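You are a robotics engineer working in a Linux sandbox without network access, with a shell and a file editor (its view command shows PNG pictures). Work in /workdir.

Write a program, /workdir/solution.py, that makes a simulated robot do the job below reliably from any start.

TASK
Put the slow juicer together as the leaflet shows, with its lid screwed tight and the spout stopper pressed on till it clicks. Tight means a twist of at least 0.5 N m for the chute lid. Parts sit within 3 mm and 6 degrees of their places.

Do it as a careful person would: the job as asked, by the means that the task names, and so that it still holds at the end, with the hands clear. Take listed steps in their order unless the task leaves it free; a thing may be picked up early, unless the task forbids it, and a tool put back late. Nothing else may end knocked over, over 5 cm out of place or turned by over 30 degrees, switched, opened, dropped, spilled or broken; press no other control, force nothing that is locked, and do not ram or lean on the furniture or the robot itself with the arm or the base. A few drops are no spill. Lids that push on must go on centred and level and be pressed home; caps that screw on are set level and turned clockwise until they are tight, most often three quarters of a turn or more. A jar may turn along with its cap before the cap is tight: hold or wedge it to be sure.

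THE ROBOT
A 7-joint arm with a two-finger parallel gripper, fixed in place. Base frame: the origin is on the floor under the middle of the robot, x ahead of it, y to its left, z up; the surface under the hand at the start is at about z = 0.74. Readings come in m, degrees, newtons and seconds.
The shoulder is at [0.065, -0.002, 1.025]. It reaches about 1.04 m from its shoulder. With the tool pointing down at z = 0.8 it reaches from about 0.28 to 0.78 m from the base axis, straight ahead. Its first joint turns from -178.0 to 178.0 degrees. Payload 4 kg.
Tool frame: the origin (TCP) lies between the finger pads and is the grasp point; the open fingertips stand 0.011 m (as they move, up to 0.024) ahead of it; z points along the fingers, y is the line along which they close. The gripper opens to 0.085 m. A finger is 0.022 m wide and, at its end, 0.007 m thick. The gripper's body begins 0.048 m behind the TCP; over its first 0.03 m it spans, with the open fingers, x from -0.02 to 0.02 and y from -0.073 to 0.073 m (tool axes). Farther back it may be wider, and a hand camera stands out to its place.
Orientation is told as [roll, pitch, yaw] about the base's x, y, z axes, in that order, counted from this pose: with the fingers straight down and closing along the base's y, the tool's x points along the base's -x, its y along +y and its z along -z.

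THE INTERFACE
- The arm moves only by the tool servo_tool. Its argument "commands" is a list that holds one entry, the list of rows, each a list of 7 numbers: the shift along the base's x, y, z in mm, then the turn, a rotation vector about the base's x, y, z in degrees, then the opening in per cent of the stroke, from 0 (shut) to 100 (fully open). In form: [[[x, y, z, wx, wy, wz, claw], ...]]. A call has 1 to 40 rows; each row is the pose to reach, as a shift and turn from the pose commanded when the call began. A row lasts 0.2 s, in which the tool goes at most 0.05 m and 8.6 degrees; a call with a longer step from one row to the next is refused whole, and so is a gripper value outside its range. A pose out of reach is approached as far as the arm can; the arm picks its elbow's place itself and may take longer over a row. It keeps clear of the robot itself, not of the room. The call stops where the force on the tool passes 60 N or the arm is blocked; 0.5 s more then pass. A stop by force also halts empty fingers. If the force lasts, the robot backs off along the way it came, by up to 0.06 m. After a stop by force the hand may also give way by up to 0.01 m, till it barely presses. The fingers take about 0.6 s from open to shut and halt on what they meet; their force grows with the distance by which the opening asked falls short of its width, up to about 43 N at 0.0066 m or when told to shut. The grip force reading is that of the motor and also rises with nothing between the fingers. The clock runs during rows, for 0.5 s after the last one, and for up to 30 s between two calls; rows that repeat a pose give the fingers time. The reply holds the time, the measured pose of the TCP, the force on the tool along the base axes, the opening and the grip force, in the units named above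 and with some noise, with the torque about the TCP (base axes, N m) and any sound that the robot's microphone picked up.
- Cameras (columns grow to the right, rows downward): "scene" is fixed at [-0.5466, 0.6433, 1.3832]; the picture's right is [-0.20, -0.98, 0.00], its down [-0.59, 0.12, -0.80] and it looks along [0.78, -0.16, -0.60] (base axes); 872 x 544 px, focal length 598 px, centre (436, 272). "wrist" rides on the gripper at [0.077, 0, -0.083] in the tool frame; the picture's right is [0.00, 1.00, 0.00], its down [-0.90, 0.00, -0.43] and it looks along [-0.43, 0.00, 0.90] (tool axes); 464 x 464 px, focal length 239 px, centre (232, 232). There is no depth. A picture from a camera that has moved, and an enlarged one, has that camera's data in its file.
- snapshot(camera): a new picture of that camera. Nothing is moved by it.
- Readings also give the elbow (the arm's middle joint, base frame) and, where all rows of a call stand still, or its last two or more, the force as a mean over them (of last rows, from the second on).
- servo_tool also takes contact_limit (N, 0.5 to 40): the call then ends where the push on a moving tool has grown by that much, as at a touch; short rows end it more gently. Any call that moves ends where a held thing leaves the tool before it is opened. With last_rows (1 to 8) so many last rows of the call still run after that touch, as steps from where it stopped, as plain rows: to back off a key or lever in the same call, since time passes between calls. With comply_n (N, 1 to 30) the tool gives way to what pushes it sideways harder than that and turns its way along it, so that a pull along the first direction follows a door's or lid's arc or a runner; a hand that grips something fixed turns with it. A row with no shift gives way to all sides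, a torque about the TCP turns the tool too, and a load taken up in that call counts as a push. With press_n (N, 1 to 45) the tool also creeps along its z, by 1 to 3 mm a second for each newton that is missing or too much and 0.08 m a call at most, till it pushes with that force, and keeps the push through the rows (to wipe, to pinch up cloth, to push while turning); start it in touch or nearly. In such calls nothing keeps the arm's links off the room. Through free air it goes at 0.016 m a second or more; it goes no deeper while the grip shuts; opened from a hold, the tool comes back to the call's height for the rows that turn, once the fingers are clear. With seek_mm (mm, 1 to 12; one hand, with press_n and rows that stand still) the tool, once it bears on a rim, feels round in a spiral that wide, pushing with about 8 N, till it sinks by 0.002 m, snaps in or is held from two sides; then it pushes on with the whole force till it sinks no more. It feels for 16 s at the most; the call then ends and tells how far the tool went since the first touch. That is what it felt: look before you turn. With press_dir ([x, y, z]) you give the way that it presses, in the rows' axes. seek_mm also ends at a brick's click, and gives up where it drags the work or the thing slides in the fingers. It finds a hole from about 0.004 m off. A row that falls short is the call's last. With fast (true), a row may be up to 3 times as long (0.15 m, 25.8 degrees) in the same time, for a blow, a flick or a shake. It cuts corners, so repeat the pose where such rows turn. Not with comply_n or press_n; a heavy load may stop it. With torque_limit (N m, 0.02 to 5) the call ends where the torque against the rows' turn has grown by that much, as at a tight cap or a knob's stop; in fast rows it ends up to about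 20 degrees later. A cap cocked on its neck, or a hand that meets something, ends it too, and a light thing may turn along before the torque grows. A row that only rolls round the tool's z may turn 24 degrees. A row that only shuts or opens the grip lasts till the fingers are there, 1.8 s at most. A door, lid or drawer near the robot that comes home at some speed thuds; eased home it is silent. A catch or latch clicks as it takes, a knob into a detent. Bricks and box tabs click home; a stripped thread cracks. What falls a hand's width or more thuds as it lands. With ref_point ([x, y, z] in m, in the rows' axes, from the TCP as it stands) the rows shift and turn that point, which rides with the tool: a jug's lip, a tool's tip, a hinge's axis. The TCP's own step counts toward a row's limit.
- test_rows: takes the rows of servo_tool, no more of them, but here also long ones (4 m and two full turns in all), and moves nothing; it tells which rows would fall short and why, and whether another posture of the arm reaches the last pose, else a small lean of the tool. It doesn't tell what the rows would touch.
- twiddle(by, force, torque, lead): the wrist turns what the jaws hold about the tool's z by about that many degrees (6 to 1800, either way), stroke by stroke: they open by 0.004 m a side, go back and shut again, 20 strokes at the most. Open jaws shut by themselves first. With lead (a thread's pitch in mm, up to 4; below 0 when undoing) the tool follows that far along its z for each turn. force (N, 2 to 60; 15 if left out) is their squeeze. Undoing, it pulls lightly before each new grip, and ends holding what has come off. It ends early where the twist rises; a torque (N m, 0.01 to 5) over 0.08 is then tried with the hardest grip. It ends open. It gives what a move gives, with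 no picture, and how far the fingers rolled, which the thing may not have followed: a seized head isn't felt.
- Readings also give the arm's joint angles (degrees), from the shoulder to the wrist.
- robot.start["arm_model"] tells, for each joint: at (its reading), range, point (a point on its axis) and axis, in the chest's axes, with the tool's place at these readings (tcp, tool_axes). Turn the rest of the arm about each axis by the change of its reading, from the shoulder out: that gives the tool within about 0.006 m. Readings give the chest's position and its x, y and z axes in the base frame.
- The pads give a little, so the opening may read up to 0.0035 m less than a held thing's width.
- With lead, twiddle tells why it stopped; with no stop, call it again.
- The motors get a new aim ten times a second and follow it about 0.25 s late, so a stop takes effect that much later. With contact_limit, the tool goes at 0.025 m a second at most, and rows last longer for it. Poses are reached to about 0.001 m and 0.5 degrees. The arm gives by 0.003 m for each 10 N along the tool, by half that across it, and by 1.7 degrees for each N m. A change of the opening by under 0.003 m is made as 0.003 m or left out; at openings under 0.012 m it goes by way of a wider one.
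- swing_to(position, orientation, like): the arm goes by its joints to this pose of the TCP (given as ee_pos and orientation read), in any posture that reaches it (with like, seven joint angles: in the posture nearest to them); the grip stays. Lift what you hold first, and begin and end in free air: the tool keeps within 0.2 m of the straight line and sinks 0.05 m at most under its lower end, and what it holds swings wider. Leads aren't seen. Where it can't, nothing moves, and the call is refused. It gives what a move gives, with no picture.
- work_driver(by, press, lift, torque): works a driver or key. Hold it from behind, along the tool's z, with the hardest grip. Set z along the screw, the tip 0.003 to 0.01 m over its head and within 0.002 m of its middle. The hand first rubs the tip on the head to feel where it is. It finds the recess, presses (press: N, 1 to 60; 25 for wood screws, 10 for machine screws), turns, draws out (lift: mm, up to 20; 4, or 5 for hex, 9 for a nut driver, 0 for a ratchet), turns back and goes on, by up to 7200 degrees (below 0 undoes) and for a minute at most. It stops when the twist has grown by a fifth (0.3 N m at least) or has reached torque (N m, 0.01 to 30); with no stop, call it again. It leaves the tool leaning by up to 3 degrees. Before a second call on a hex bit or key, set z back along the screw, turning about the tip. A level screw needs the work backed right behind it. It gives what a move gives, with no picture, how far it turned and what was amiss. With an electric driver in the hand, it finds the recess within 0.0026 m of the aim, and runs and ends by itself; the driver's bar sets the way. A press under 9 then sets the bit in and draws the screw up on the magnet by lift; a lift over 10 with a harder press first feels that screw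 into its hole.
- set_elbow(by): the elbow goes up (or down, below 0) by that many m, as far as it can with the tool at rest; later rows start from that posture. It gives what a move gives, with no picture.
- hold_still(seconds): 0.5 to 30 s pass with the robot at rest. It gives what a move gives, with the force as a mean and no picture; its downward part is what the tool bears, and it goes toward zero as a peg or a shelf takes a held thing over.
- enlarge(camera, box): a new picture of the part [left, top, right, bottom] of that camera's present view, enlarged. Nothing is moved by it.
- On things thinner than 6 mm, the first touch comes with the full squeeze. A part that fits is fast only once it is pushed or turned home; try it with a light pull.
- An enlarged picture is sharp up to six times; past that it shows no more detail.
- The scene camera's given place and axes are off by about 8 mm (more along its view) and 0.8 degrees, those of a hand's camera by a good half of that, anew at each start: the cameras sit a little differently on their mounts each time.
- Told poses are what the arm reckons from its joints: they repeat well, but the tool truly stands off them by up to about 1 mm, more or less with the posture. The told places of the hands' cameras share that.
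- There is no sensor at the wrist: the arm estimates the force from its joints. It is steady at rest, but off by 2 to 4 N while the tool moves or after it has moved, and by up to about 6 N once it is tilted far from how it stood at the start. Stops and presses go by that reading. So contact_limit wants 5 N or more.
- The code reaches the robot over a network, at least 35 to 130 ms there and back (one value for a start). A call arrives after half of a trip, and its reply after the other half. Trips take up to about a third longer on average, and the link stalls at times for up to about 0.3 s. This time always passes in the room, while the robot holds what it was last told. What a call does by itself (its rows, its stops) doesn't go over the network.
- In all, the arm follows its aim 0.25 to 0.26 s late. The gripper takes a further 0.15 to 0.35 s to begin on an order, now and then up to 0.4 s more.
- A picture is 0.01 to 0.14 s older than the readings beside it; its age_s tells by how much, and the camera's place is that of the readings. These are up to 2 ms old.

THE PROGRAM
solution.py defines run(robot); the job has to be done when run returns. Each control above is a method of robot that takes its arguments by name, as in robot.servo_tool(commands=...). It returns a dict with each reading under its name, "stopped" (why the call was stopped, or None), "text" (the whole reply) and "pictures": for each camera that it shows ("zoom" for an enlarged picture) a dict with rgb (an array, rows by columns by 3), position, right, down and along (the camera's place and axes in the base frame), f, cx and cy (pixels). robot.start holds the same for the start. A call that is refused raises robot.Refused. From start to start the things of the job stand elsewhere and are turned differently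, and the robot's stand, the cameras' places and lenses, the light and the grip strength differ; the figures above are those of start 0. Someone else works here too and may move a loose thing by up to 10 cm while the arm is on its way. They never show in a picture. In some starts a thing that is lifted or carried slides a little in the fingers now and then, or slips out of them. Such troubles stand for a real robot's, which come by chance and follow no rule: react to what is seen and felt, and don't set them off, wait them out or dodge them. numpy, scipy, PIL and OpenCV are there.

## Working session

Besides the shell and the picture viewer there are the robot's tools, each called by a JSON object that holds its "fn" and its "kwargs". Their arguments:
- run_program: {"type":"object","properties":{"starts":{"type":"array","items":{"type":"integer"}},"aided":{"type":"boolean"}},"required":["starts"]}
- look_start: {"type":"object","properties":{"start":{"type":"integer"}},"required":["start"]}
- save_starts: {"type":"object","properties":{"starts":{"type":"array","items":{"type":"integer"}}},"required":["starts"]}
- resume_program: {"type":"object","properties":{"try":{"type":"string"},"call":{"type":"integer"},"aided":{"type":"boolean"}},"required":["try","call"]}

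Start 0 reads:
clock: 0.0
ee_pos: [0.1914, 0.4182, 1.0648]
orientation: [0.0, 0.0, 0.0]
force: [0.0, 0.0, 0.0]
ft_torque: [0.0, 0.0, 0.0]
grip_width: 0.0853
grasp_force: 0.1
joint angles: [71.8, 17.8, -0.8, 81.6, 0.2, 80.6, 107.4]
elbow: [0.105, 0.1199, 1.4261]
chest position: [-0.0, 0.0, 1.0247]
chest axes: [[1.0, 0.0, 0.0], [0.0, 1.0, 0.0], [0.0, 0.0, 1.0]]
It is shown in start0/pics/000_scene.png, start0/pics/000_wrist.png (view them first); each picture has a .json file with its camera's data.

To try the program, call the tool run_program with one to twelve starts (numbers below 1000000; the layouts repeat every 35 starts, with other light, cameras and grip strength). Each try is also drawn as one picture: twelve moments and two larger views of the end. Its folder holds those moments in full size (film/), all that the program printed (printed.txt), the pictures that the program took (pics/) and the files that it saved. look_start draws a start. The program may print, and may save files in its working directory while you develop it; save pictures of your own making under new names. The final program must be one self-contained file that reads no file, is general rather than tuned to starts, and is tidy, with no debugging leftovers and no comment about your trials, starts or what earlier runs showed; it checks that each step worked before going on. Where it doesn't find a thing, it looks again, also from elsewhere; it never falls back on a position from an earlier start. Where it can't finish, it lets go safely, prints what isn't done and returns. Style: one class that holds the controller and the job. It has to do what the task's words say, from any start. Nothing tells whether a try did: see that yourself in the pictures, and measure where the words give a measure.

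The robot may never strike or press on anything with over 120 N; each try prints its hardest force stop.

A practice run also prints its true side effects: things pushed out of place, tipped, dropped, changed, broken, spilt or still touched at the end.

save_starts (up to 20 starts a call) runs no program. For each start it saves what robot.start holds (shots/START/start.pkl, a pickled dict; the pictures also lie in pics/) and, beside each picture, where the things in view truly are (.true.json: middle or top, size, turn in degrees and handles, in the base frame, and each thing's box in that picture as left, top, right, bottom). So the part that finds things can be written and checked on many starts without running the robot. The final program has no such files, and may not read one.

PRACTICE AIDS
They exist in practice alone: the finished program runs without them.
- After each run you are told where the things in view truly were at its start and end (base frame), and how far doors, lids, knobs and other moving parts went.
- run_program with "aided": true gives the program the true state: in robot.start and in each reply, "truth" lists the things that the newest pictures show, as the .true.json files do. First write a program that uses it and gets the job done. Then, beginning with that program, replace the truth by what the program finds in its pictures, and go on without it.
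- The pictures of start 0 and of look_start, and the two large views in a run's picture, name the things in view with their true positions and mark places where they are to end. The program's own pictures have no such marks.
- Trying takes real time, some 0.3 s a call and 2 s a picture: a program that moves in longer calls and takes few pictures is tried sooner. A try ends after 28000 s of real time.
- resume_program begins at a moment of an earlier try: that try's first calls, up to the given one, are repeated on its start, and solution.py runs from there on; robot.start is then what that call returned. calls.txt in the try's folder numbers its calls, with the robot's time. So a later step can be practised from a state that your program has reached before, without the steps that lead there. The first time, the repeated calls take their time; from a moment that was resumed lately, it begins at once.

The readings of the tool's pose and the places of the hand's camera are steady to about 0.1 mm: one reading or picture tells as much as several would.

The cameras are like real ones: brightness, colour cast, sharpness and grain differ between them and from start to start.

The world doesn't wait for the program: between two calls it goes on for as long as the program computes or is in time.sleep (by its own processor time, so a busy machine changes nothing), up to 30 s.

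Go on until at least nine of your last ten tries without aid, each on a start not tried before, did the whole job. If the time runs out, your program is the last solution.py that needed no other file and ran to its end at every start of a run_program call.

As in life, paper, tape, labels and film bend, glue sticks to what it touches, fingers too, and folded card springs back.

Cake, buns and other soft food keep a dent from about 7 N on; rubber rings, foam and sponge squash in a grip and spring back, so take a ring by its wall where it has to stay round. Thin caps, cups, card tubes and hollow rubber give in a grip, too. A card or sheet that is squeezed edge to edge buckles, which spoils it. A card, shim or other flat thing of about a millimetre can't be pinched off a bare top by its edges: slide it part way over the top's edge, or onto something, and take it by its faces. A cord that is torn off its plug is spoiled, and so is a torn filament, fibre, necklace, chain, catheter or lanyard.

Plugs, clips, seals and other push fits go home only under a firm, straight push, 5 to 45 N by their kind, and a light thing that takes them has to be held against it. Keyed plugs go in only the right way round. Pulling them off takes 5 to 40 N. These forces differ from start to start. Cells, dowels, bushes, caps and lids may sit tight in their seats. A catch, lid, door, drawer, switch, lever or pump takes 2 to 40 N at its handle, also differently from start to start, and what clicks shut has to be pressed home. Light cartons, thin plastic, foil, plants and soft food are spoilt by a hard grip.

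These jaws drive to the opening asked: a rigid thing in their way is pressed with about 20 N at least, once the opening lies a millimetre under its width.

```bash
cd /workdir && ls -laR . | head -50 && cat start0/pics/*.json && nproc && free -g && python -c "import cv2, scipy, numpy; print(cv2.__version__, scipy.__version__, numpy.__version__)"
```

```text
.:
total 16
drwxr-xr-x  4 agent agent 4096 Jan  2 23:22 .
drwxr-xr-x 22 root  root  4096 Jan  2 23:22 ..
drwxr-xr-x  2 agent agent 4096 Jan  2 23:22 pics
drwxr-xr-x  3 agent agent 4096 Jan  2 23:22 start0

./pics:
total 8
drwxr-xr-x 2 agent agent 4096 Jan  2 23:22 .
drwxr-xr-x 4 agent agent 4096 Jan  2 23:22 ..

./start0:
total 12
drwxr-xr-x 3 agent agent 4096 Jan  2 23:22 .
drwxr-xr-x 4 agent agent 4096 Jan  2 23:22 ..
drwxr-xr-x 2 agent agent 4096 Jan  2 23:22 pics

./start0/pics:
total 1056
drwxr-xr-x 2 agent agent   4096 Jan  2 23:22 .
drwxr-xr-x 3 agent agent   4096 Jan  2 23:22 ..
-rw-r--r-- 1 agent agent    199 Jan  1  1970 000_scene.json
-rw-r--r-- 1 agent agent 746188 Jan  1  1970 000_scene.png
-rw-r--r-- 1 agent agent    190 Jan  1  1970 000_wrist.json
-rw-r--r-- 1 agent agent 313691 Jan  1  1970 000_wrist.png
{"position": [-0.5466, 0.6433, 1.3832], "right": [-0.195, -0.9808, 0.0], "down": [-0.5921, 0.1177, -0.7972], "along": [0.7819, -0.1555, -0.6037], "f": 597.7, "cx": 436.0, "cy": 272.0, "age_s": 0.027}{"position": [0.1152, 0.4179, 1.1476], "right": [-0.0008, 1.0, 0.0005], "down": [0.9029, 0.0005, 0.43], "along": [0.43, 0.0008, -0.9029], "f": 239.1, "cx": 232.0, "cy": 232.0, "age_s": 0.03}2
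               total        used        free      shared  buff/cache   available
Mem:               3           0           3           0           0           3
Swap:              0           0           0
4.12.0 1.16.1 2.3.5
```

View /workdir/start0/pics/000_scene.png

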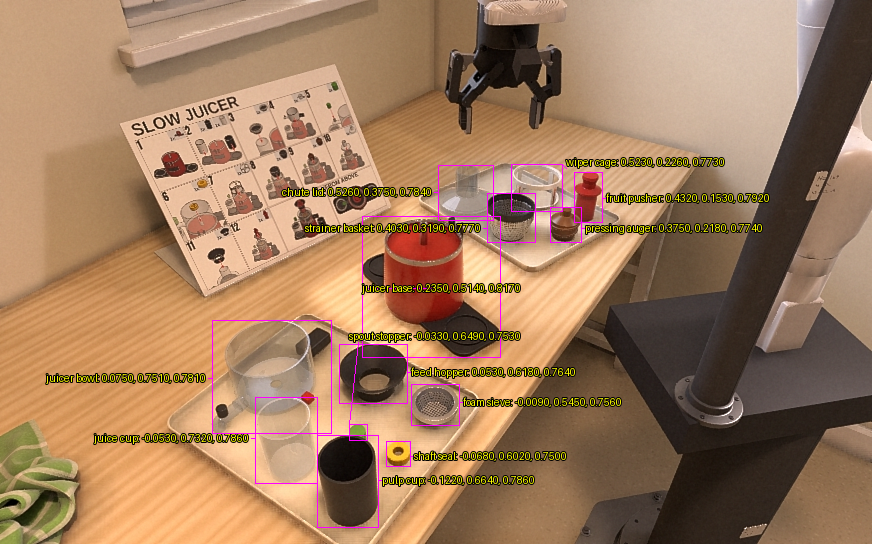

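View /workdir/start0/pics/000_wrist.png

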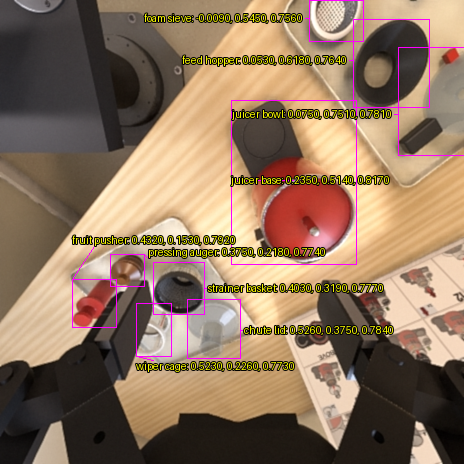

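{"fn": "save_starts", "kwargs": {"starts": [0,1,2,3,4,5,6,7,8,9,10,11,12,13,14,15,16,17,18,19]}}

```text
shots/0: start.pkl, pics/000_scene.true.json, pics/000_wrist.true.json
shots/1: start.pkl, pics/000_scene.true.json, pics/000_wrist.true.json
shots/2: start.pkl, pics/000_scene.true.json, pics/000_wrist.true.json
shots/3: start.pkl, pics/000_scene.true.json, pics/000_wrist.true.json
shots/4: start.pkl, pics/000_scene.true.json, pics/000_wrist.true.json
shots/5: start.pkl, pics/000_scene.true.json, pics/000_wrist.true.json
shots/6: start.pkl, pics/000_scene.true.json, pics/000_wrist.true.json
shots/7: start.pkl, pics/000_scene.true.json, pics/000_wrist.true.json
shots/8: start.pkl, pics/000_scene.true.json, pics/000_wrist.true.json
shots/9: start.pkl, pics/000_scene.true.json, pics/000_wrist.true.json
shots/10: start.pkl, pics/000_scene.true.json, pics/000_wrist.true.json
shots/11: start.pkl, pics/000_scene.true.json, pics/000_wrist.true.json
shots/12: start.pkl, pics/000_scene.true.json, pics/000_wrist.true.json
shots/13: start.pkl, pics/000_scene.true.json, pics/000_wrist.true.json
shots/14: start.pkl, pics/000_scene.true.json, pics/000_wrist.true.json
shots/15: start.pkl, pics/000_scene.true.json, pics/000_wrist.true.json
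shots/16: start.pkl, pics/000_scene.true.json, pics/000_wrist.true.json
shots/17: start.pkl, pics/000_scene.true.json, pics/000_wrist.true.json
shots/18: start.pkl, pics/000_scene.true.json, pics/000_wrist.true.json
shots/19: start.pkl, pics/000_scene.true.json, pics/000_wrist.true.json
```

```bash
cd /workdir && cat > solution.py <<'EOF'
def run(robot):
    print(robot.start.keys())
    print(robot.start["text"])
    print(robot.start["arm_model"])
    for box in ([110,55,400,300],[125,110,270,210],[235,65,380,165],[150,160,295,260],[255,120,400,220],[170,205,315,305]):
        r = robot.enlarge(camera="scene", box=box)
        print(r["text"])
EOF
```

```text
(no output)
```

{"fn": "run_program", "kwargs": {"starts": [0], "aided": true}}

```text
start 0: the program ran to its end; ended at 0 s after 6 calls; force stops 0; side effects: none; picture: runs/002_start0/film.png
truly, at the start (base frame, m): juicer base middle [0.235, 0.514, 0.817], turned 27.0 degrees; juice cup middle [-0.053, 0.732, 0.786], turned -44.0 degrees; pulp cup middle [-0.122, 0.664, 0.786], turned -44.0 degrees; foam sieve middle [-0.009, 0.545, 0.756], turned -44.0 degrees; juicer bowl middle [0.075, 0.751, 0.781], turned -44.0 degrees; shaft seal middle [-0.068, 0.602, 0.75], turned -44.0 degrees; wiper cage middle [0.523, 0.226, 0.773], turned -61.0 degrees; strainer basket middle [0.403, 0.319, 0.777], turned -61.0 degrees; pressing auger middle [0.375, 0.218, 0.774], turned -61.0 degrees; feed hopper middle [0.053, 0.618, 0.764], turned -44.0 degrees; fruit pusher middle [0.432, 0.153, 0.792], turned -61.0 degrees; spout stopper middle [-0.033, 0.649, 0.753], turned -44.0 degrees; chute lid middle [0.526, 0.375, 0.784], turned -61.0 degrees
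truly, at the end (base frame, m): juicer base middle [0.235, 0.514, 0.817], turned 27.0 degrees; juice cup middle [-0.053, 0.732, 0.786], turned -44.0 degrees; pulp cup middle [-0.122, 0.664, 0.786], turned -44.0 degrees; foam sieve middle [-0.009, 0.545, 0.756], turned -44.0 degrees; juicer bowl middle [0.075, 0.751, 0.781], turned -44.0 degrees; shaft seal middle [-0.068, 0.602, 0.75], turned -44.0 degrees; wiper cage middle [0.523, 0.226, 0.773], turned -61.0 degrees; strainer basket middle [0.403, 0.319, 0.777], turned -61.0 degrees; pressing auger middle [0.375, 0.218, 0.774], turned -61.0 degrees; feed hopper middle [0.053, 0.618, 0.764], turned -44.0 degrees; fruit pusher middle [0.432, 0.153, 0.792], turned -61.0 degrees; spout stopper middle [-0.033, 0.649, 0.753], turned -44.0 degrees; chute lid middle [0.526, 0.375, 0.784], turned -61.0 degrees
dict_keys(['stopped', 'text', 'clock', 'ee_pos', 'orientation', 'force', 'ft_torque', 'grip_width', 'grasp_force', 'joint angles', 'elbow', 'chest position', 'chest axes', 'truth', 'pictures', 'arm_model'])
clock: 0.0
ee_pos: [0.1914, 0.4182, 1.0648]
orientation: [0.0, 0.0, 0.0]
force: [0.0, 0.0, 0.0]
ft_torque: [0.0, 0.0, 0.0]
grip_width: 0.0853
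grasp_force: 0.1
joint angles: [71.8, 17.8, -0.8, 81.6, 0.2, 80.6, 107.4]
elbow: [0.105, 0.1199, 1.4261]
chest position: [-0.0, 0.0, 1.0247]
chest axes: [[1.0, 0.0, 0.0], [0.0, 1.0, 0.0], [0.0, 0.0, 1.0]]
{'at': [71.83, 17.75, -0.8, 81.62, 0.24, 80.64, 107.37], 'range': [[-175.0, 175.0], [-126.0, 126.0], [-175.0, 175.0], [2.0, 145.0], [-175.0, 175.0], [-117.0, 117.0], [-175.0, 175.0]], 'point': [[0.06, 0.0, -0.1284], [0.0651, -0.0017, 0.0], [0.0912, 0.0573, 0.2004], [0.1051, 0.1201, 0.4008], [0.1604, 0.3183, 0.3668], [0.1914, 0.4181, 0.3496], [0.1912, 0.4181, 0.1821]], 'axis': [[0.0, 0.0, 1.0], [-0.9501, 0.3118, 0.0], [-0.0951, -0.2897, -0.9524], [-0.9542, 0.2992, 0.0043], [-0.2945, -0.9417, 0.1628], [-0.9544, 0.2985, 0.0001], [0.0002, 0.0001, 1.0]], 'slides': [False, False, False, False, False, False, False], 'tcp': [0.1912, 0.4181, 0.0401], 'tool_axes': [[-1.0, 0.0, 0.0002], [0.0, 1.0, -0.0001], [-0.0002, -0.0001, -1.0]]}
2.22 times; it has an f, cx and cy of its own
5.44 times; it has an f, cx and cy of its own
5.44 times; it has an f, cx and cy of its own
5.44 times; it has an f, cx and cy of its own
5.44 times; it has an f, cx and cy of its own
5.44 times; it has an f, cx and cy of its own
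```

```bash
cd /workdir && ls -R runs | head -50; cat shots/0/pics/000_scene.true.json; echo; cat runs/002_start0/calls.txt
```

```text
runs:
002_start0

runs/002_start0:
calls.txt
film
film.png
pics
printed.txt
solution.py

runs/002_start0/film:
00_0s.png
01_0s.png
02_0s.png
03_0s.png
04_0s.png
05_0s.png
06_0s.png
07_0s.png
08_0s.png
09_0s.png
10_0s.png
11_0s.png

runs/002_start0/pics:
000_scene.json
000_scene.png
000_wrist.json
000_wrist.png
001_zoom.json
001_zoom.png
002_zoom.json
002_zoom.png
003_zoom.json
003_zoom.png
004_zoom.json
004_zoom.png
005_zoom.json
005_zoom.png
006_zoom.json
006_zoom.png
{"time_s": 0.0, "things": [{"name": "juicer base", "centre": [0.235, 0.514, 0.817], "size": [0.3, 0.136, 0.155], "yaw": 27.0, "tilt": 0, "foot_top_z": [0.74, 0.895], "box": [362, 216, 500, 357]}, {"name": "juice cup", "centre": [-0.053, 0.732, 0.786], "size": [0.063, 0.063, 0.085], "yaw": -44.0, "tilt": 0, "foot_top_z": [0.744, 0.829], "box": [255, 397, 317, 483]}, {"name": "pulp cup", "centre": [-0.122, 0.664, 0.786], "size": [0.063, 0.063, 0.085], "yaw": -44.0, "tilt": 0, "foot_top_z": [0.744, 0.829], "box": [317, 435, 378, 527]}, {"name": "foam sieve", "centre": [-0.009, 0.545, 0.756], "size": [0.063, 0.063, 0.024], "yaw": -44.0, "tilt": 0, "foot_top_z": [0.744, 0.768], "box": [411, 384, 459, 425]}, {"name": "juicer bowl", "centre": [0.075, 0.751, 0.781], "size": [0.21, 0.124, 0.075], "yaw": -44.0, "tilt": 0, "foot_top_z": [0.744, 0.819], "box": [212, 320, 331, 433]}, {"name": "shaft seal", "centre": [-0.068, 0.602, 0.75], "size": [0.03, 0.03, 0.012], "yaw": -44.0, "tilt": 0, "foot_top_z": [0.744, 0.756], "box": [386, 441, 410, 466]}, {"name": "wiper cage", "centre": [0.523, 0.226, 0.773], "size": [0.102, 0.102, 0.058], "yaw": -61.0, "tilt": 0, "foot_top_z": [0.744, 0.802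], "box": [511, 164, 562, 211]}, {"name": "strainer basket", "centre": [0.403, 0.319, 0.777], "size": [0.09, 0.09, 0.066], "yaw": -61.0, "tilt": 0, "foot_top_z": [0.744, 0.81], "box": [487, 193, 535, 242]}, {"name": "pressing auger", "centre": [0.375, 0.218, 0.774], "size": [0.054, 0.054, 0.06], "yaw": -61.0, "tilt": 0, "foot_top_z": [0.744, 0.804], "box": [550, 207, 581, 242]}, {"name": "feed hopper", "centre": [0.053, 0.618, 0.764], "size": [0.094, 0.094, 0.04], "yaw": -44.0, "tilt": 0, "foot_top_z": [0.744, 0.784], "box": [339, 344, 407, 403]}, {"name": "fruit pusher", "centre": [0.432, 0.153, 0.792], "size": [0.052, 0.052, 0.096], "yaw": -61.0, "tilt": 0, "foot_top_z": [0.744, 0.84], "box": [574, 172, 602, 222]}, {"name": "spout stopper", "centre": [-0.033, 0.649, 0.753], "size": [0.021, 0.021, 0.018], "yaw": -44.0, "tilt": 0, "foot_top_z": [0.744, 0.762], "box": [349, 424, 367, 440]}, {"name": "chute lid", "centre": [0.526, 0.375, 0.784], "size": [0.119, 0.119, 0.08], "yaw": -61.0, "tilt": 0, "foot_top_z": [0.744, 0.824], "box": [438, 165, 493, 220]}]}
1 0.0 s enlarge
2 0.1 s enlarge
3 0.2 s enlarge
4 0.2 s enlarge
5 0.3 s enlarge
6 0.3 s enlarge
```

View /workdir/runs/002_start0/pics/001_zoom.png

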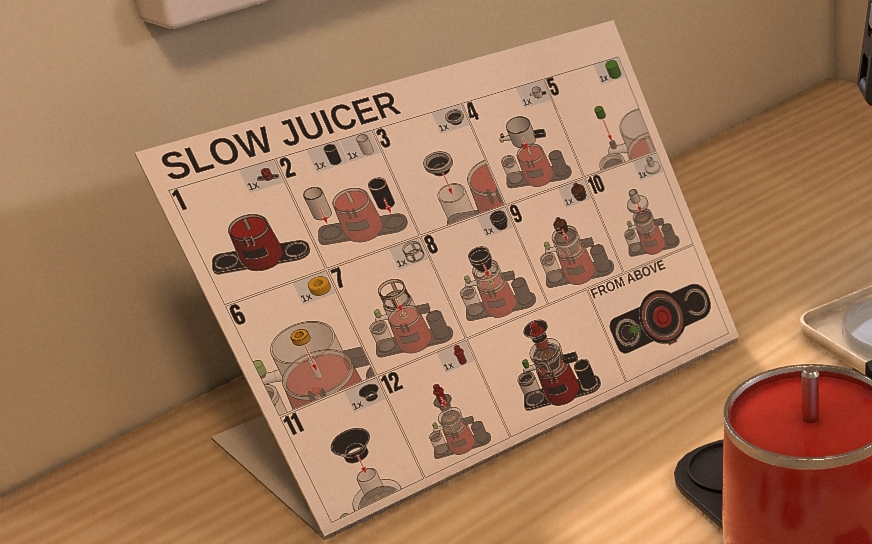

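View /workdir/runs/002_start0/pics/002_zoom.png

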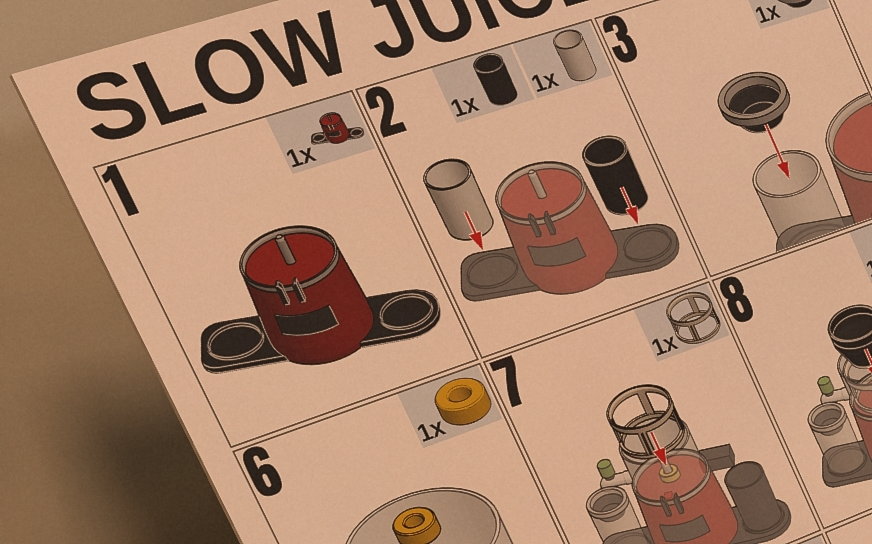

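View /workdir/runs/002_start0/pics/003_zoom.png

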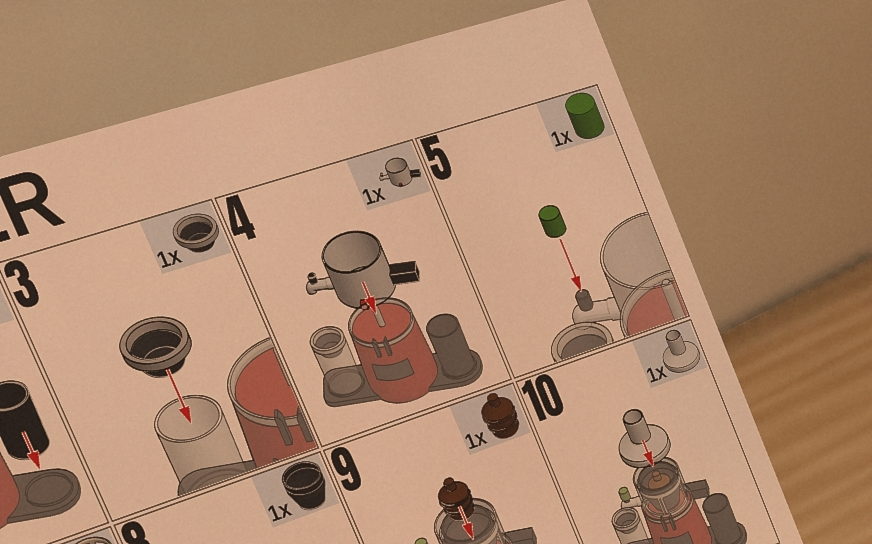

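View /workdir/runs/002_start0/pics/004_zoom.png

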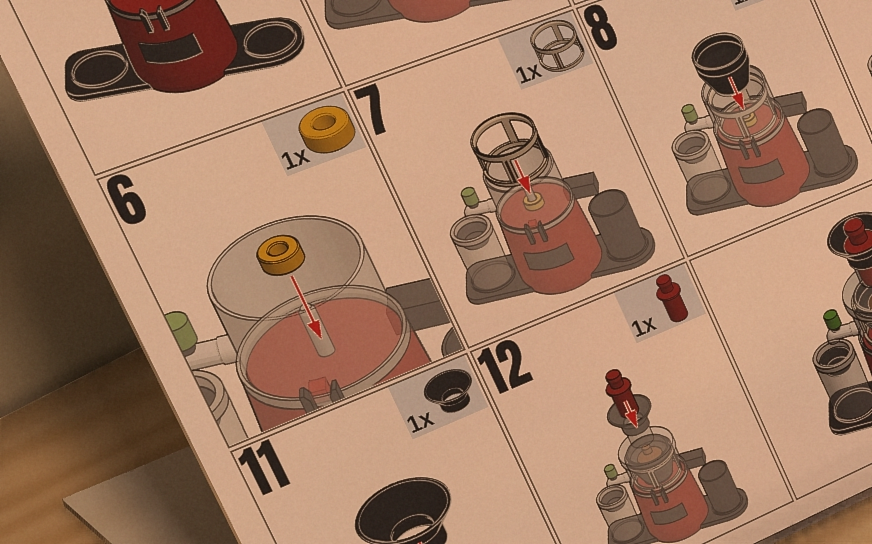

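View /workdir/runs/002_start0/pics/005_zoom.png

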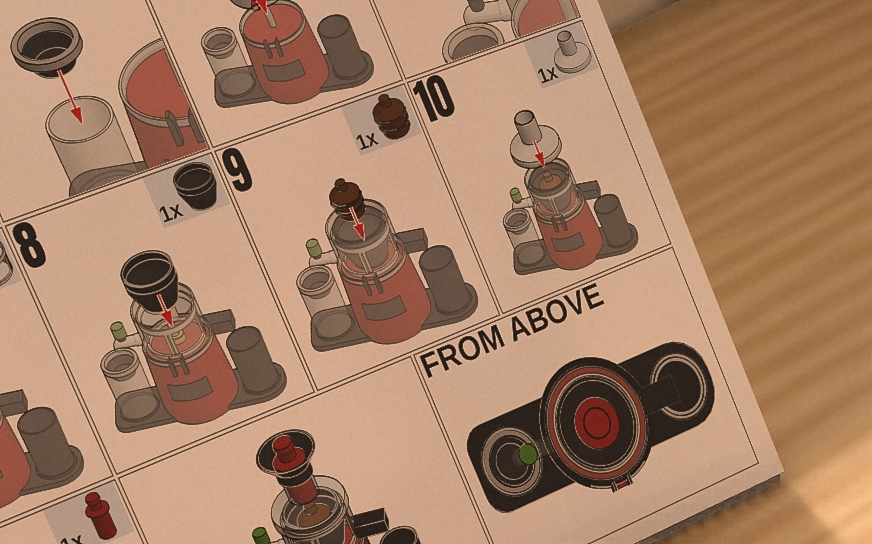

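View /workdir/runs/002_start0/pics/006_zoom.png

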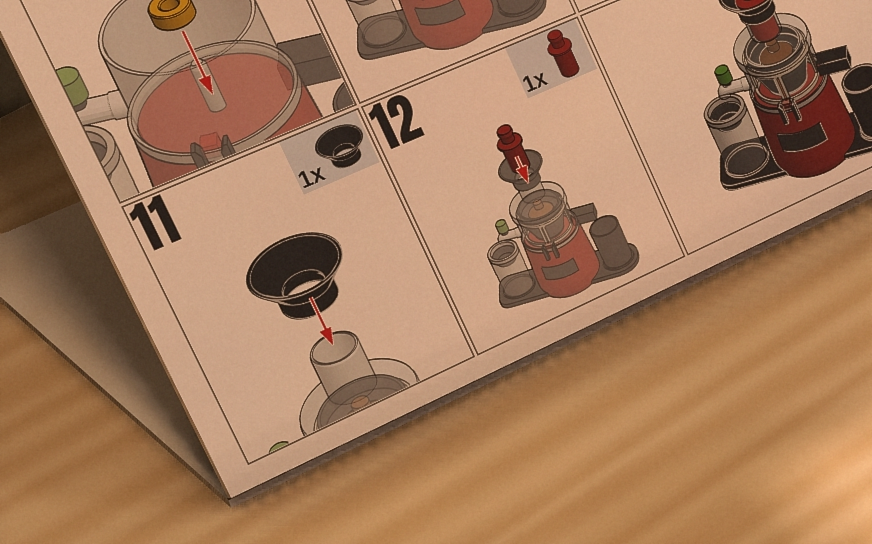

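```bash
cd /workdir && mkdir -p tmp && cat > tmp/mont.py <<'EOF'
import pickle, numpy as np, cv2, json
for k,(a,b) in enumerate([(0,6),(6,12),(12,18)]):
    ims=[]
    for s in range(a,b):
        d=pickle.load(open(f'shots/{s}/start.pkl','rb'))
        im=d['pictures']['scene']['rgb'][:,:,::-1].copy()
        cv2.putText(im,str(s),(10,30),0,1,(0,255,0),2)
        ims.append(im)
    cv2.imwrite(f'tmp/m{k}.png',np.vstack([np.hstack(ims[i:i+2]) for i in (0,2,4)]))
for s in range(20):
    d=pickle.load(open(f'shots/{s}/start.pkl','rb'))
    p=d['pictures']['scene']
    print(s,d['ee_pos'],d['orientation'],d['joint angles'],d['chest position'],'cam',p['position'],p['f'],d['pictures']['wrist']['f'], d['pictures']['wrist']['position'])
    t=json.load(open(f'shots/{s}/pics/000_scene.true.json'))['things']
    print('   ',len(t),'; '.join(f"{x['name'].split()[-1]} {x['centre'][0]:.2f},{x['centre'][1]:.2f} {x['yaw']:.0f}" for x in t))
EOF
python tmp/mont.py
```

```text
0 [0.1914, 0.4182, 1.0648] [0.0, 0.0, 0.0] [71.8, 17.8, -0.8, 81.6, 0.2, 80.6, 107.4] [-0.0, 0.0, 1.0247] cam [-0.5466  0.6433  1.3832] 597.7 239.1 [0.1152 0.4179 1.1476]
    13 base 0.23,0.51 27; cup -0.05,0.73 -44; cup -0.12,0.66 -44; sieve -0.01,0.55 -44; bowl 0.07,0.75 -44; seal -0.07,0.60 -44; cage 0.52,0.23 -61; basket 0.40,0.32 -61; auger 0.38,0.22 -61; hopper 0.05,0.62 -44; pusher 0.43,0.15 -61; stopper -0.03,0.65 -44; lid 0.53,0.38 -61
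1 [0.1409, 0.4376, 1.0623] [0.0, 0.0, 0.0] [76.2, 18.9, -4.5, 80.6, 1.5, 80.6, 99.3] [0.0001, -0.0001, 1.0248] cam [0.4332 0.1383 1.8473] 512.0 239.1 [0.0652 0.4374 1.1448]
    14 base 0.41,0.51 36; cup 0.10,0.70 -42; cup 0.04,0.63 -42; sieve 0.15,0.52 -42; bowl 0.23,0.73 -42; seal 0.09,0.57 -42; cage 0.69,0.18 -44; basket 0.55,0.23 -44; auger 0.55,0.13 -44; hopper 0.21,0.59 -42; pusher 0.62,0.09 -44; stopper 0.13,0.62 -42; lid 0.65,0.32 -44; tray 0.17,0.66 -42
2 [0.1128, 0.3592, 1.1103] [0.0, 0.0, -0.1] [80.3, 6.8, -1.3, 87.3, 0.2, 85.9, 98.3] [-0.0001, 0.0002, 1.0246] cam [-0.1367  0.7623  1.6653] 477.2 239.1 [0.0365 0.3588 1.1929]
    13 base 0.40,0.49 -48; cup 0.04,0.71 -36; cup -0.02,0.64 -36; sieve 0.11,0.54 -36; bowl 0.17,0.75 -36; seal 0.04,0.58 -36; cage 0.65,0.18 -37; basket 0.50,0.22 -37; auger 0.51,0.12 -37; hopper 0.16,0.62 -36; pusher 0.59,0.08 -37; stopper 0.07,0.64 -36; lid 0.59,0.32 -37
3 [0.4049, 0.1312, 1.0745] [0.0, -0.1, -0.1] [-25.0, 15.5, -58.9, 91.1, 13.4, 80.9, 144.8] [0.0001, 0.0, 1.0247] cam [-0.5253  0.4044  1.3822] 654.1 239.1 [0.3283 0.131  1.1571]
    14 base 0.33,0.52 -151; cup 0.02,0.75 -51; cup -0.06,0.69 -51; sieve 0.04,0.56 -51; bowl 0.15,0.75 -51; seal -0.01,0.62 -51; cage 0.60,0.23 -53; basket 0.47,0.30 -53; auger 0.46,0.20 -53; hopper 0.11,0.62 -51; pusher 0.52,0.14 -53; stopper 0.03,0.67 -51; lid 0.59,0.37 -53; tray 0.55,0.27 -53
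4 [0.4362, 0.1451, 1.0241] [0.0, 0.0, 0.1] [-20.5, 24.8, -60.2, 92.5, 22.1, 75.7, 137.0] [0.0001, 0.0001, 1.0247] cam [-0.2916  0.9225  1.3917] 554.4 239.1 [0.3601 0.1444 1.1065]
    14 base 0.38,0.45 21; cup 0.07,0.75 -41; cup 0.01,0.68 -41; sieve 0.13,0.57 -41; bowl 0.20,0.78 -41; seal 0.06,0.62 -41; cage 0.67,0.23 -52; basket 0.53,0.30 -52; auger 0.52,0.20 -52; hopper 0.18,0.65 -41; pusher 0.59,0.14 -52; stopper 0.10,0.67 -41; lid 0.65,0.37 -52; tray 0.61,0.27 -52
5 [0.4379, 0.1412, 1.1283] [0.0, -0.2, -0.1] [-10.9, 16.6, -44.0, 76.5, 11.5, 91.2, 148.3] [-0.0, 0.0001, 1.0245] cam [-0.251   0.2881  1.6272] 635.3 239.1 [0.3616 0.1411 1.2106]
    14 base 0.37,0.41 -113; cup 0.10,0.69 -46; cup 0.03,0.62 -46; sieve 0.13,0.50 -46; bowl 0.23,0.70 -46; seal 0.08,0.56 -46; cage 0.65,0.15 -57; basket 0.53,0.24 -57; auger 0.51,0.14 -57; hopper 0.20,0.57 -46; pusher 0.57,0.07 -57; stopper 0.11,0.60 -46; lid 0.64,0.30 -57; tray 0.60,0.20 -57
6 [0.322, -0.2939, 1.0935] [0.0, 0.0, 0.0] [-46.2, 11.1, 2.9, 85.3, -0.6, 83.7, -130.9] [0.0001, -0.0001, 1.0248] cam [0.1573 0.6301 1.6021] 505.0 239.1 [ 0.2459 -0.2938  1.1762]
    14 base 0.45,-0.01 176; cup 0.46,0.43 -97; cup 0.36,0.44 -97; sieve 0.33,0.28 -97; bowl 0.55,0.34 -97; seal 0.34,0.36 -97; cage 0.46,-0.35 -101; basket 0.43,-0.20 -101; auger 0.34,-0.26 -101; hopper 0.43,0.28 -97; pusher 0.35,-0.35 -101; stopper 0.40,0.36 -97; lid 0.56,-0.24 -101; tray 0.46,-0.28 -101
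7 [0.4084, 0.1972, 1.1135] [0.0, 0.0, 0.0] [13.1, 13.1, -21.3, 80.1, 4.8, 87.7, 145.9] [0.0002, -0.0, 1.0247] cam [-0.5503  0.6144  1.8958] 743.5 239.1 [0.3323 0.197  1.196 ]
    14 base 0.29,0.55 -126; cup 0.02,0.76 -46; cup -0.05,0.70 -46; sieve 0.06,0.57 -46; bowl 0.15,0.78 -46; seal 0.00,0.63 -46; cage 0.58,0.21 -64; basket 0.47,0.32 -64; auger 0.43,0.22 -64; hopper 0.12,0.64 -46; pusher 0.49,0.15 -64; stopper 0.04,0.68 -46; lid 0.59,0.36 -64; tray 0.54,0.27 -64
8 [0.3002, 0.3068, 1.0698] [-0.1, 0.1, -0.1] [52.1, 11.1, 0.5, 89.6, -0.1, 79.4, 128.3] [-0.0001, -0.0002, 1.0247] cam [-0.7507  0.9625  1.5894] 747.3 239.1 [0.2245 0.3066 1.1527]
    14 base 0.28,0.47 49; cup -0.06,0.75 -40; cup -0.12,0.68 -40; sieve -0.00,0.57 -40; bowl 0.07,0.78 -40; seal -0.06,0.62 -40; cage 0.56,0.19 -40; basket 0.41,0.23 -40; auger 0.42,0.13 -40; hopper 0.06,0.65 -40; pusher 0.50,0.09 -40; stopper -0.03,0.67 -40; lid 0.51,0.33 -40; tray 0.50,0.22 -40
9 [0.3611, 0.2839, 1.1066] [0.0, 0.0, 0.0] [42.7, 13.8, -0.6, 79.4, 0.1, 86.9, 136.7] [0.0, 0.0001, 1.0249] cam [-0.6012  0.6707  1.8429] 747.3 239.1 [0.2851 0.2838 1.1891]
    14 base 0.35,0.54 -116; cup 0.01,0.80 -37; cup -0.05,0.72 -37; sieve 0.08,0.62 -37; bowl 0.14,0.83 -37; seal 0.01,0.67 -37; cage 0.59,0.27 -46; basket 0.45,0.33 -46; auger 0.45,0.23 -46; hopper 0.13,0.70 -37; pusher 0.52,0.18 -46; stopper 0.04,0.72 -37; lid 0.56,0.42 -46; tray 0.53,0.31 -46
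10 [0.4923, 0.1617, 1.0298] [0.0, -0.1, 0.0] [-7.2, 27.9, -44.2, 81.2, 19.4, 78.6, 142.5] [0.0001, 0.0, 1.025] cam [-0.3861  0.444   1.9607] 747.3 239.1 [0.4161 0.1616 1.1121]
    14 base 0.41,0.37 -139; cup 0.10,0.67 -47; cup 0.03,0.61 -47; sieve 0.14,0.49 -47; bowl 0.23,0.69 -47; seal 0.08,0.55 -47; cage 0.67,0.13 -55; basket 0.54,0.21 -55; auger 0.52,0.11 -55; hopper 0.20,0.56 -47; pusher 0.58,0.05 -55; stopper 0.12,0.59 -47; lid 0.66,0.28 -55; tray 0.61,0.18 -55
11 [0.48, 0.2549, 1.0727] [0.0, 0.0, 0.0] [19.4, 26.4, -20.0, 68.9, 8.8, 86.1, 142.0] [-0.0001, 0.0001, 1.0246] cam [-0.3995  0.6775  1.5568] 545.7 239.1 [0.4034 0.2547 1.1553]
    14 base 0.28,0.54 -177; cup -0.01,0.80 -45; cup -0.08,0.73 -45; sieve 0.03,0.61 -45; bowl 0.12,0.81 -45; seal -0.03,0.67 -45; cage 0.57,0.27 -43; basket 0.43,0.32 -43; auger 0.43,0.22 -43; hopper 0.09,0.68 -45; pusher 0.51,0.17 -43; stopper 0.01,0.71 -45; lid 0.53,0.41 -43; tray 0.51,0.31 -43
12 [0.3326, 0.28, 1.0616] [-0.1, 0.0, -0.2] [45.9, 11.5, 0.3, 90.6, 0.0, 78.0, 134.2] [-0.0, -0.0001, 1.0249] cam [-0.3667  0.6644  1.5478] 532.8 239.1 [0.2566 0.2804 1.1445]
    14 base 0.35,0.52 -51; cup 0.05,0.78 -48; cup -0.02,0.72 -48; sieve 0.08,0.59 -48; bowl 0.18,0.79 -48; seal 0.03,0.66 -48; cage 0.62,0.24 -47; basket 0.48,0.30 -47; auger 0.48,0.20 -47; hopper 0.15,0.66 -48; pusher 0.55,0.15 -47; stopper 0.06,0.70 -48; lid 0.59,0.39 -47; tray 0.57,0.28 -47
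13 [0.3289, 0.1828, 1.1323] [0.0, 0.0, 0.0] [25.1, 1.8, -9.2, 88.9, 0.3, 89.3, 145.7] [0.0001, -0.0001, 1.0249] cam [-0.3052  0.6362  1.6301] 519.4 239.1 [0.2527 0.1826 1.215 ]
    13 base 0.34,0.52 -11; cup 0.04,0.79 -46; cup -0.03,0.72 -46; sieve 0.08,0.60 -46; bowl 0.17,0.80 -46; seal 0.02,0.66 -46; cage 0.62,0.24 -49; basket 0.49,0.30 -49; auger 0.48,0.20 -49; hopper 0.14,0.67 -46; pusher 0.55,0.15 -49; stopper 0.06,0.70 -46; lid 0.60,0.38 -49
14 [0.4611, 0.2881, 1.06] [0.0, 0.0, 0.0] [29.0, 26.1, -10.9, 70.6, 4.8, 83.7, 140.6] [-0.0001, -0.0001, 1.0247] cam [-0.2682  0.5954  1.6562] 582.8 239.1 [0.3853 0.2877 1.1424]
    15 base 0.34,0.44 54; cup 0.06,0.71 -51; cup -0.02,0.65 -51; sieve 0.08,0.52 -51; bowl 0.18,0.71 -51; seal 0.03,0.58 -51; cage 0.63,0.17 -44; basket 0.49,0.22 -44; auger 0.49,0.12 -44; hopper 0.15,0.58 -51; pusher 0.56,0.07 -44; stopper 0.07,0.62 -51; lid 0.59,0.31 -44; tray 0.57,0.21 -44; leaflet 0.58,0.64 -50
15 [0.4585, 0.0353, 1.0639] [0.0, -0.1, 0.1] [-43.6, 42.2, -94.6, 87.2, 42.3, 95.1, 132.1] [0.0001, 0.0001, 1.0247] cam [0.3444 0.7982 1.4354] 589.3 239.1 [0.3843 0.0352 1.1427]
    14 base 0.45,0.03 167; cup 0.44,0.43 -84; cup 0.34,0.42 -84; sieve 0.35,0.26 -84; bowl 0.55,0.37 -84; seal 0.34,0.34 -84; cage 0.48,-0.37 -81; basket 0.40,-0.24 -81; auger 0.34,-0.33 -81; hopper 0.45,0.28 -84; pusher 0.37,-0.41 -81; stopper 0.40,0.36 -84; lid 0.53,-0.23 -81; leaflet 0.84,-0.00 -97
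16 [0.4582, 0.0381, 1.102] [0.0, 0.0, 0.1] [-43.0, 34.8, -88.1, 81.1, 35.0, 96.2, 139.7] [-0.0001, 0.0001, 1.0248] cam [0.2797 0.8393 1.4724] 523.2 239.1 [0.382  0.0377 1.185 ]
    14 base 0.53,0.13 124; cup 0.46,0.52 -90; cup 0.36,0.52 -90; sieve 0.35,0.36 -90; bowl 0.56,0.44 -90; seal 0.35,0.44 -90; cage 0.45,-0.28 -96; basket 0.40,-0.14 -96; auger 0.32,-0.20 -96; hopper 0.45,0.36 -90; pusher 0.33,-0.29 -96; stopper 0.41,0.45 -90; lid 0.54,-0.17 -96; tray 0.44,-0.21 -96
17 [0.146, 0.4401, 1.0686] [0.1, -0.1, 0.0] [79.7, 18.9, 1.2, 79.2, -0.3, 81.7, 101.5] [-0.0, -0.0, 1.0248] cam [0.6027 0.021  1.6249] 566.6 239.1 [0.0697 0.4396 1.1512]
    13 base 0.32,0.57 15; cup 0.04,0.82 -47; cup -0.04,0.75 -47; sieve 0.07,0.63 -47; bowl 0.17,0.83 -47; seal 0.02,0.69 -47; cage 0.58,0.29 -45; basket 0.44,0.34 -45; auger 0.44,0.24 -45; hopper 0.14,0.70 -47; pusher 0.51,0.19 -45; stopper 0.05,0.73 -47; lid 0.54,0.43 -45
18 [0.2513, 0.3921, 1.0852] [0.0, 0.0, 0.0] [65.6, 17.1, 2.5, 78.9, -0.7, 84.1, 116.8] [-0.0001, 0.0001, 1.0247] cam [-0.3574  0.5979  1.6219] 602.4 239.1 [0.1753 0.3921 1.1679]
    14 base 0.29,0.53 -107; cup -0.02,0.78 -43; cup -0.09,0.71 -43; sieve 0.03,0.59 -43; bowl 0.10,0.80 -43; seal -0.04,0.65 -43; cage 0.54,0.24 -47; basket 0.40,0.30 -47; auger 0.40,0.20 -47; hopper 0.09,0.67 -43; pusher 0.47,0.15 -47; stopper -0.00,0.69 -43; lid 0.51,0.38 -47; tray 0.48,0.28 -47
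19 [0.4206, -0.1857, 1.1063] [0.0, 0.0, 0.0] [-6.3, 13.0, 27.8, 81.7, -6.1, 86.8, -146.2] [0.0001, -0.0001, 1.0247] cam [0.2609 0.8558 1.4812] 525.4 239.1 [ 0.3445 -0.1859  1.1889]
    14 base 0.46,0.09 167; cup 0.42,0.53 -90; cup 0.33,0.53 -90; sieve 0.32,0.37 -90; bowl 0.53,0.45 -90; seal 0.32,0.45 -90; cage 0.48,-0.26 -90; basket 0.42,-0.12 -90; auger 0.35,-0.20 -90; hopper 0.41,0.38 -90; pusher 0.37,-0.28 -90; stopper 0.38,0.46 -90; lid 0.56,-0.13 -90; tray 0.47,-0.19 -90
```

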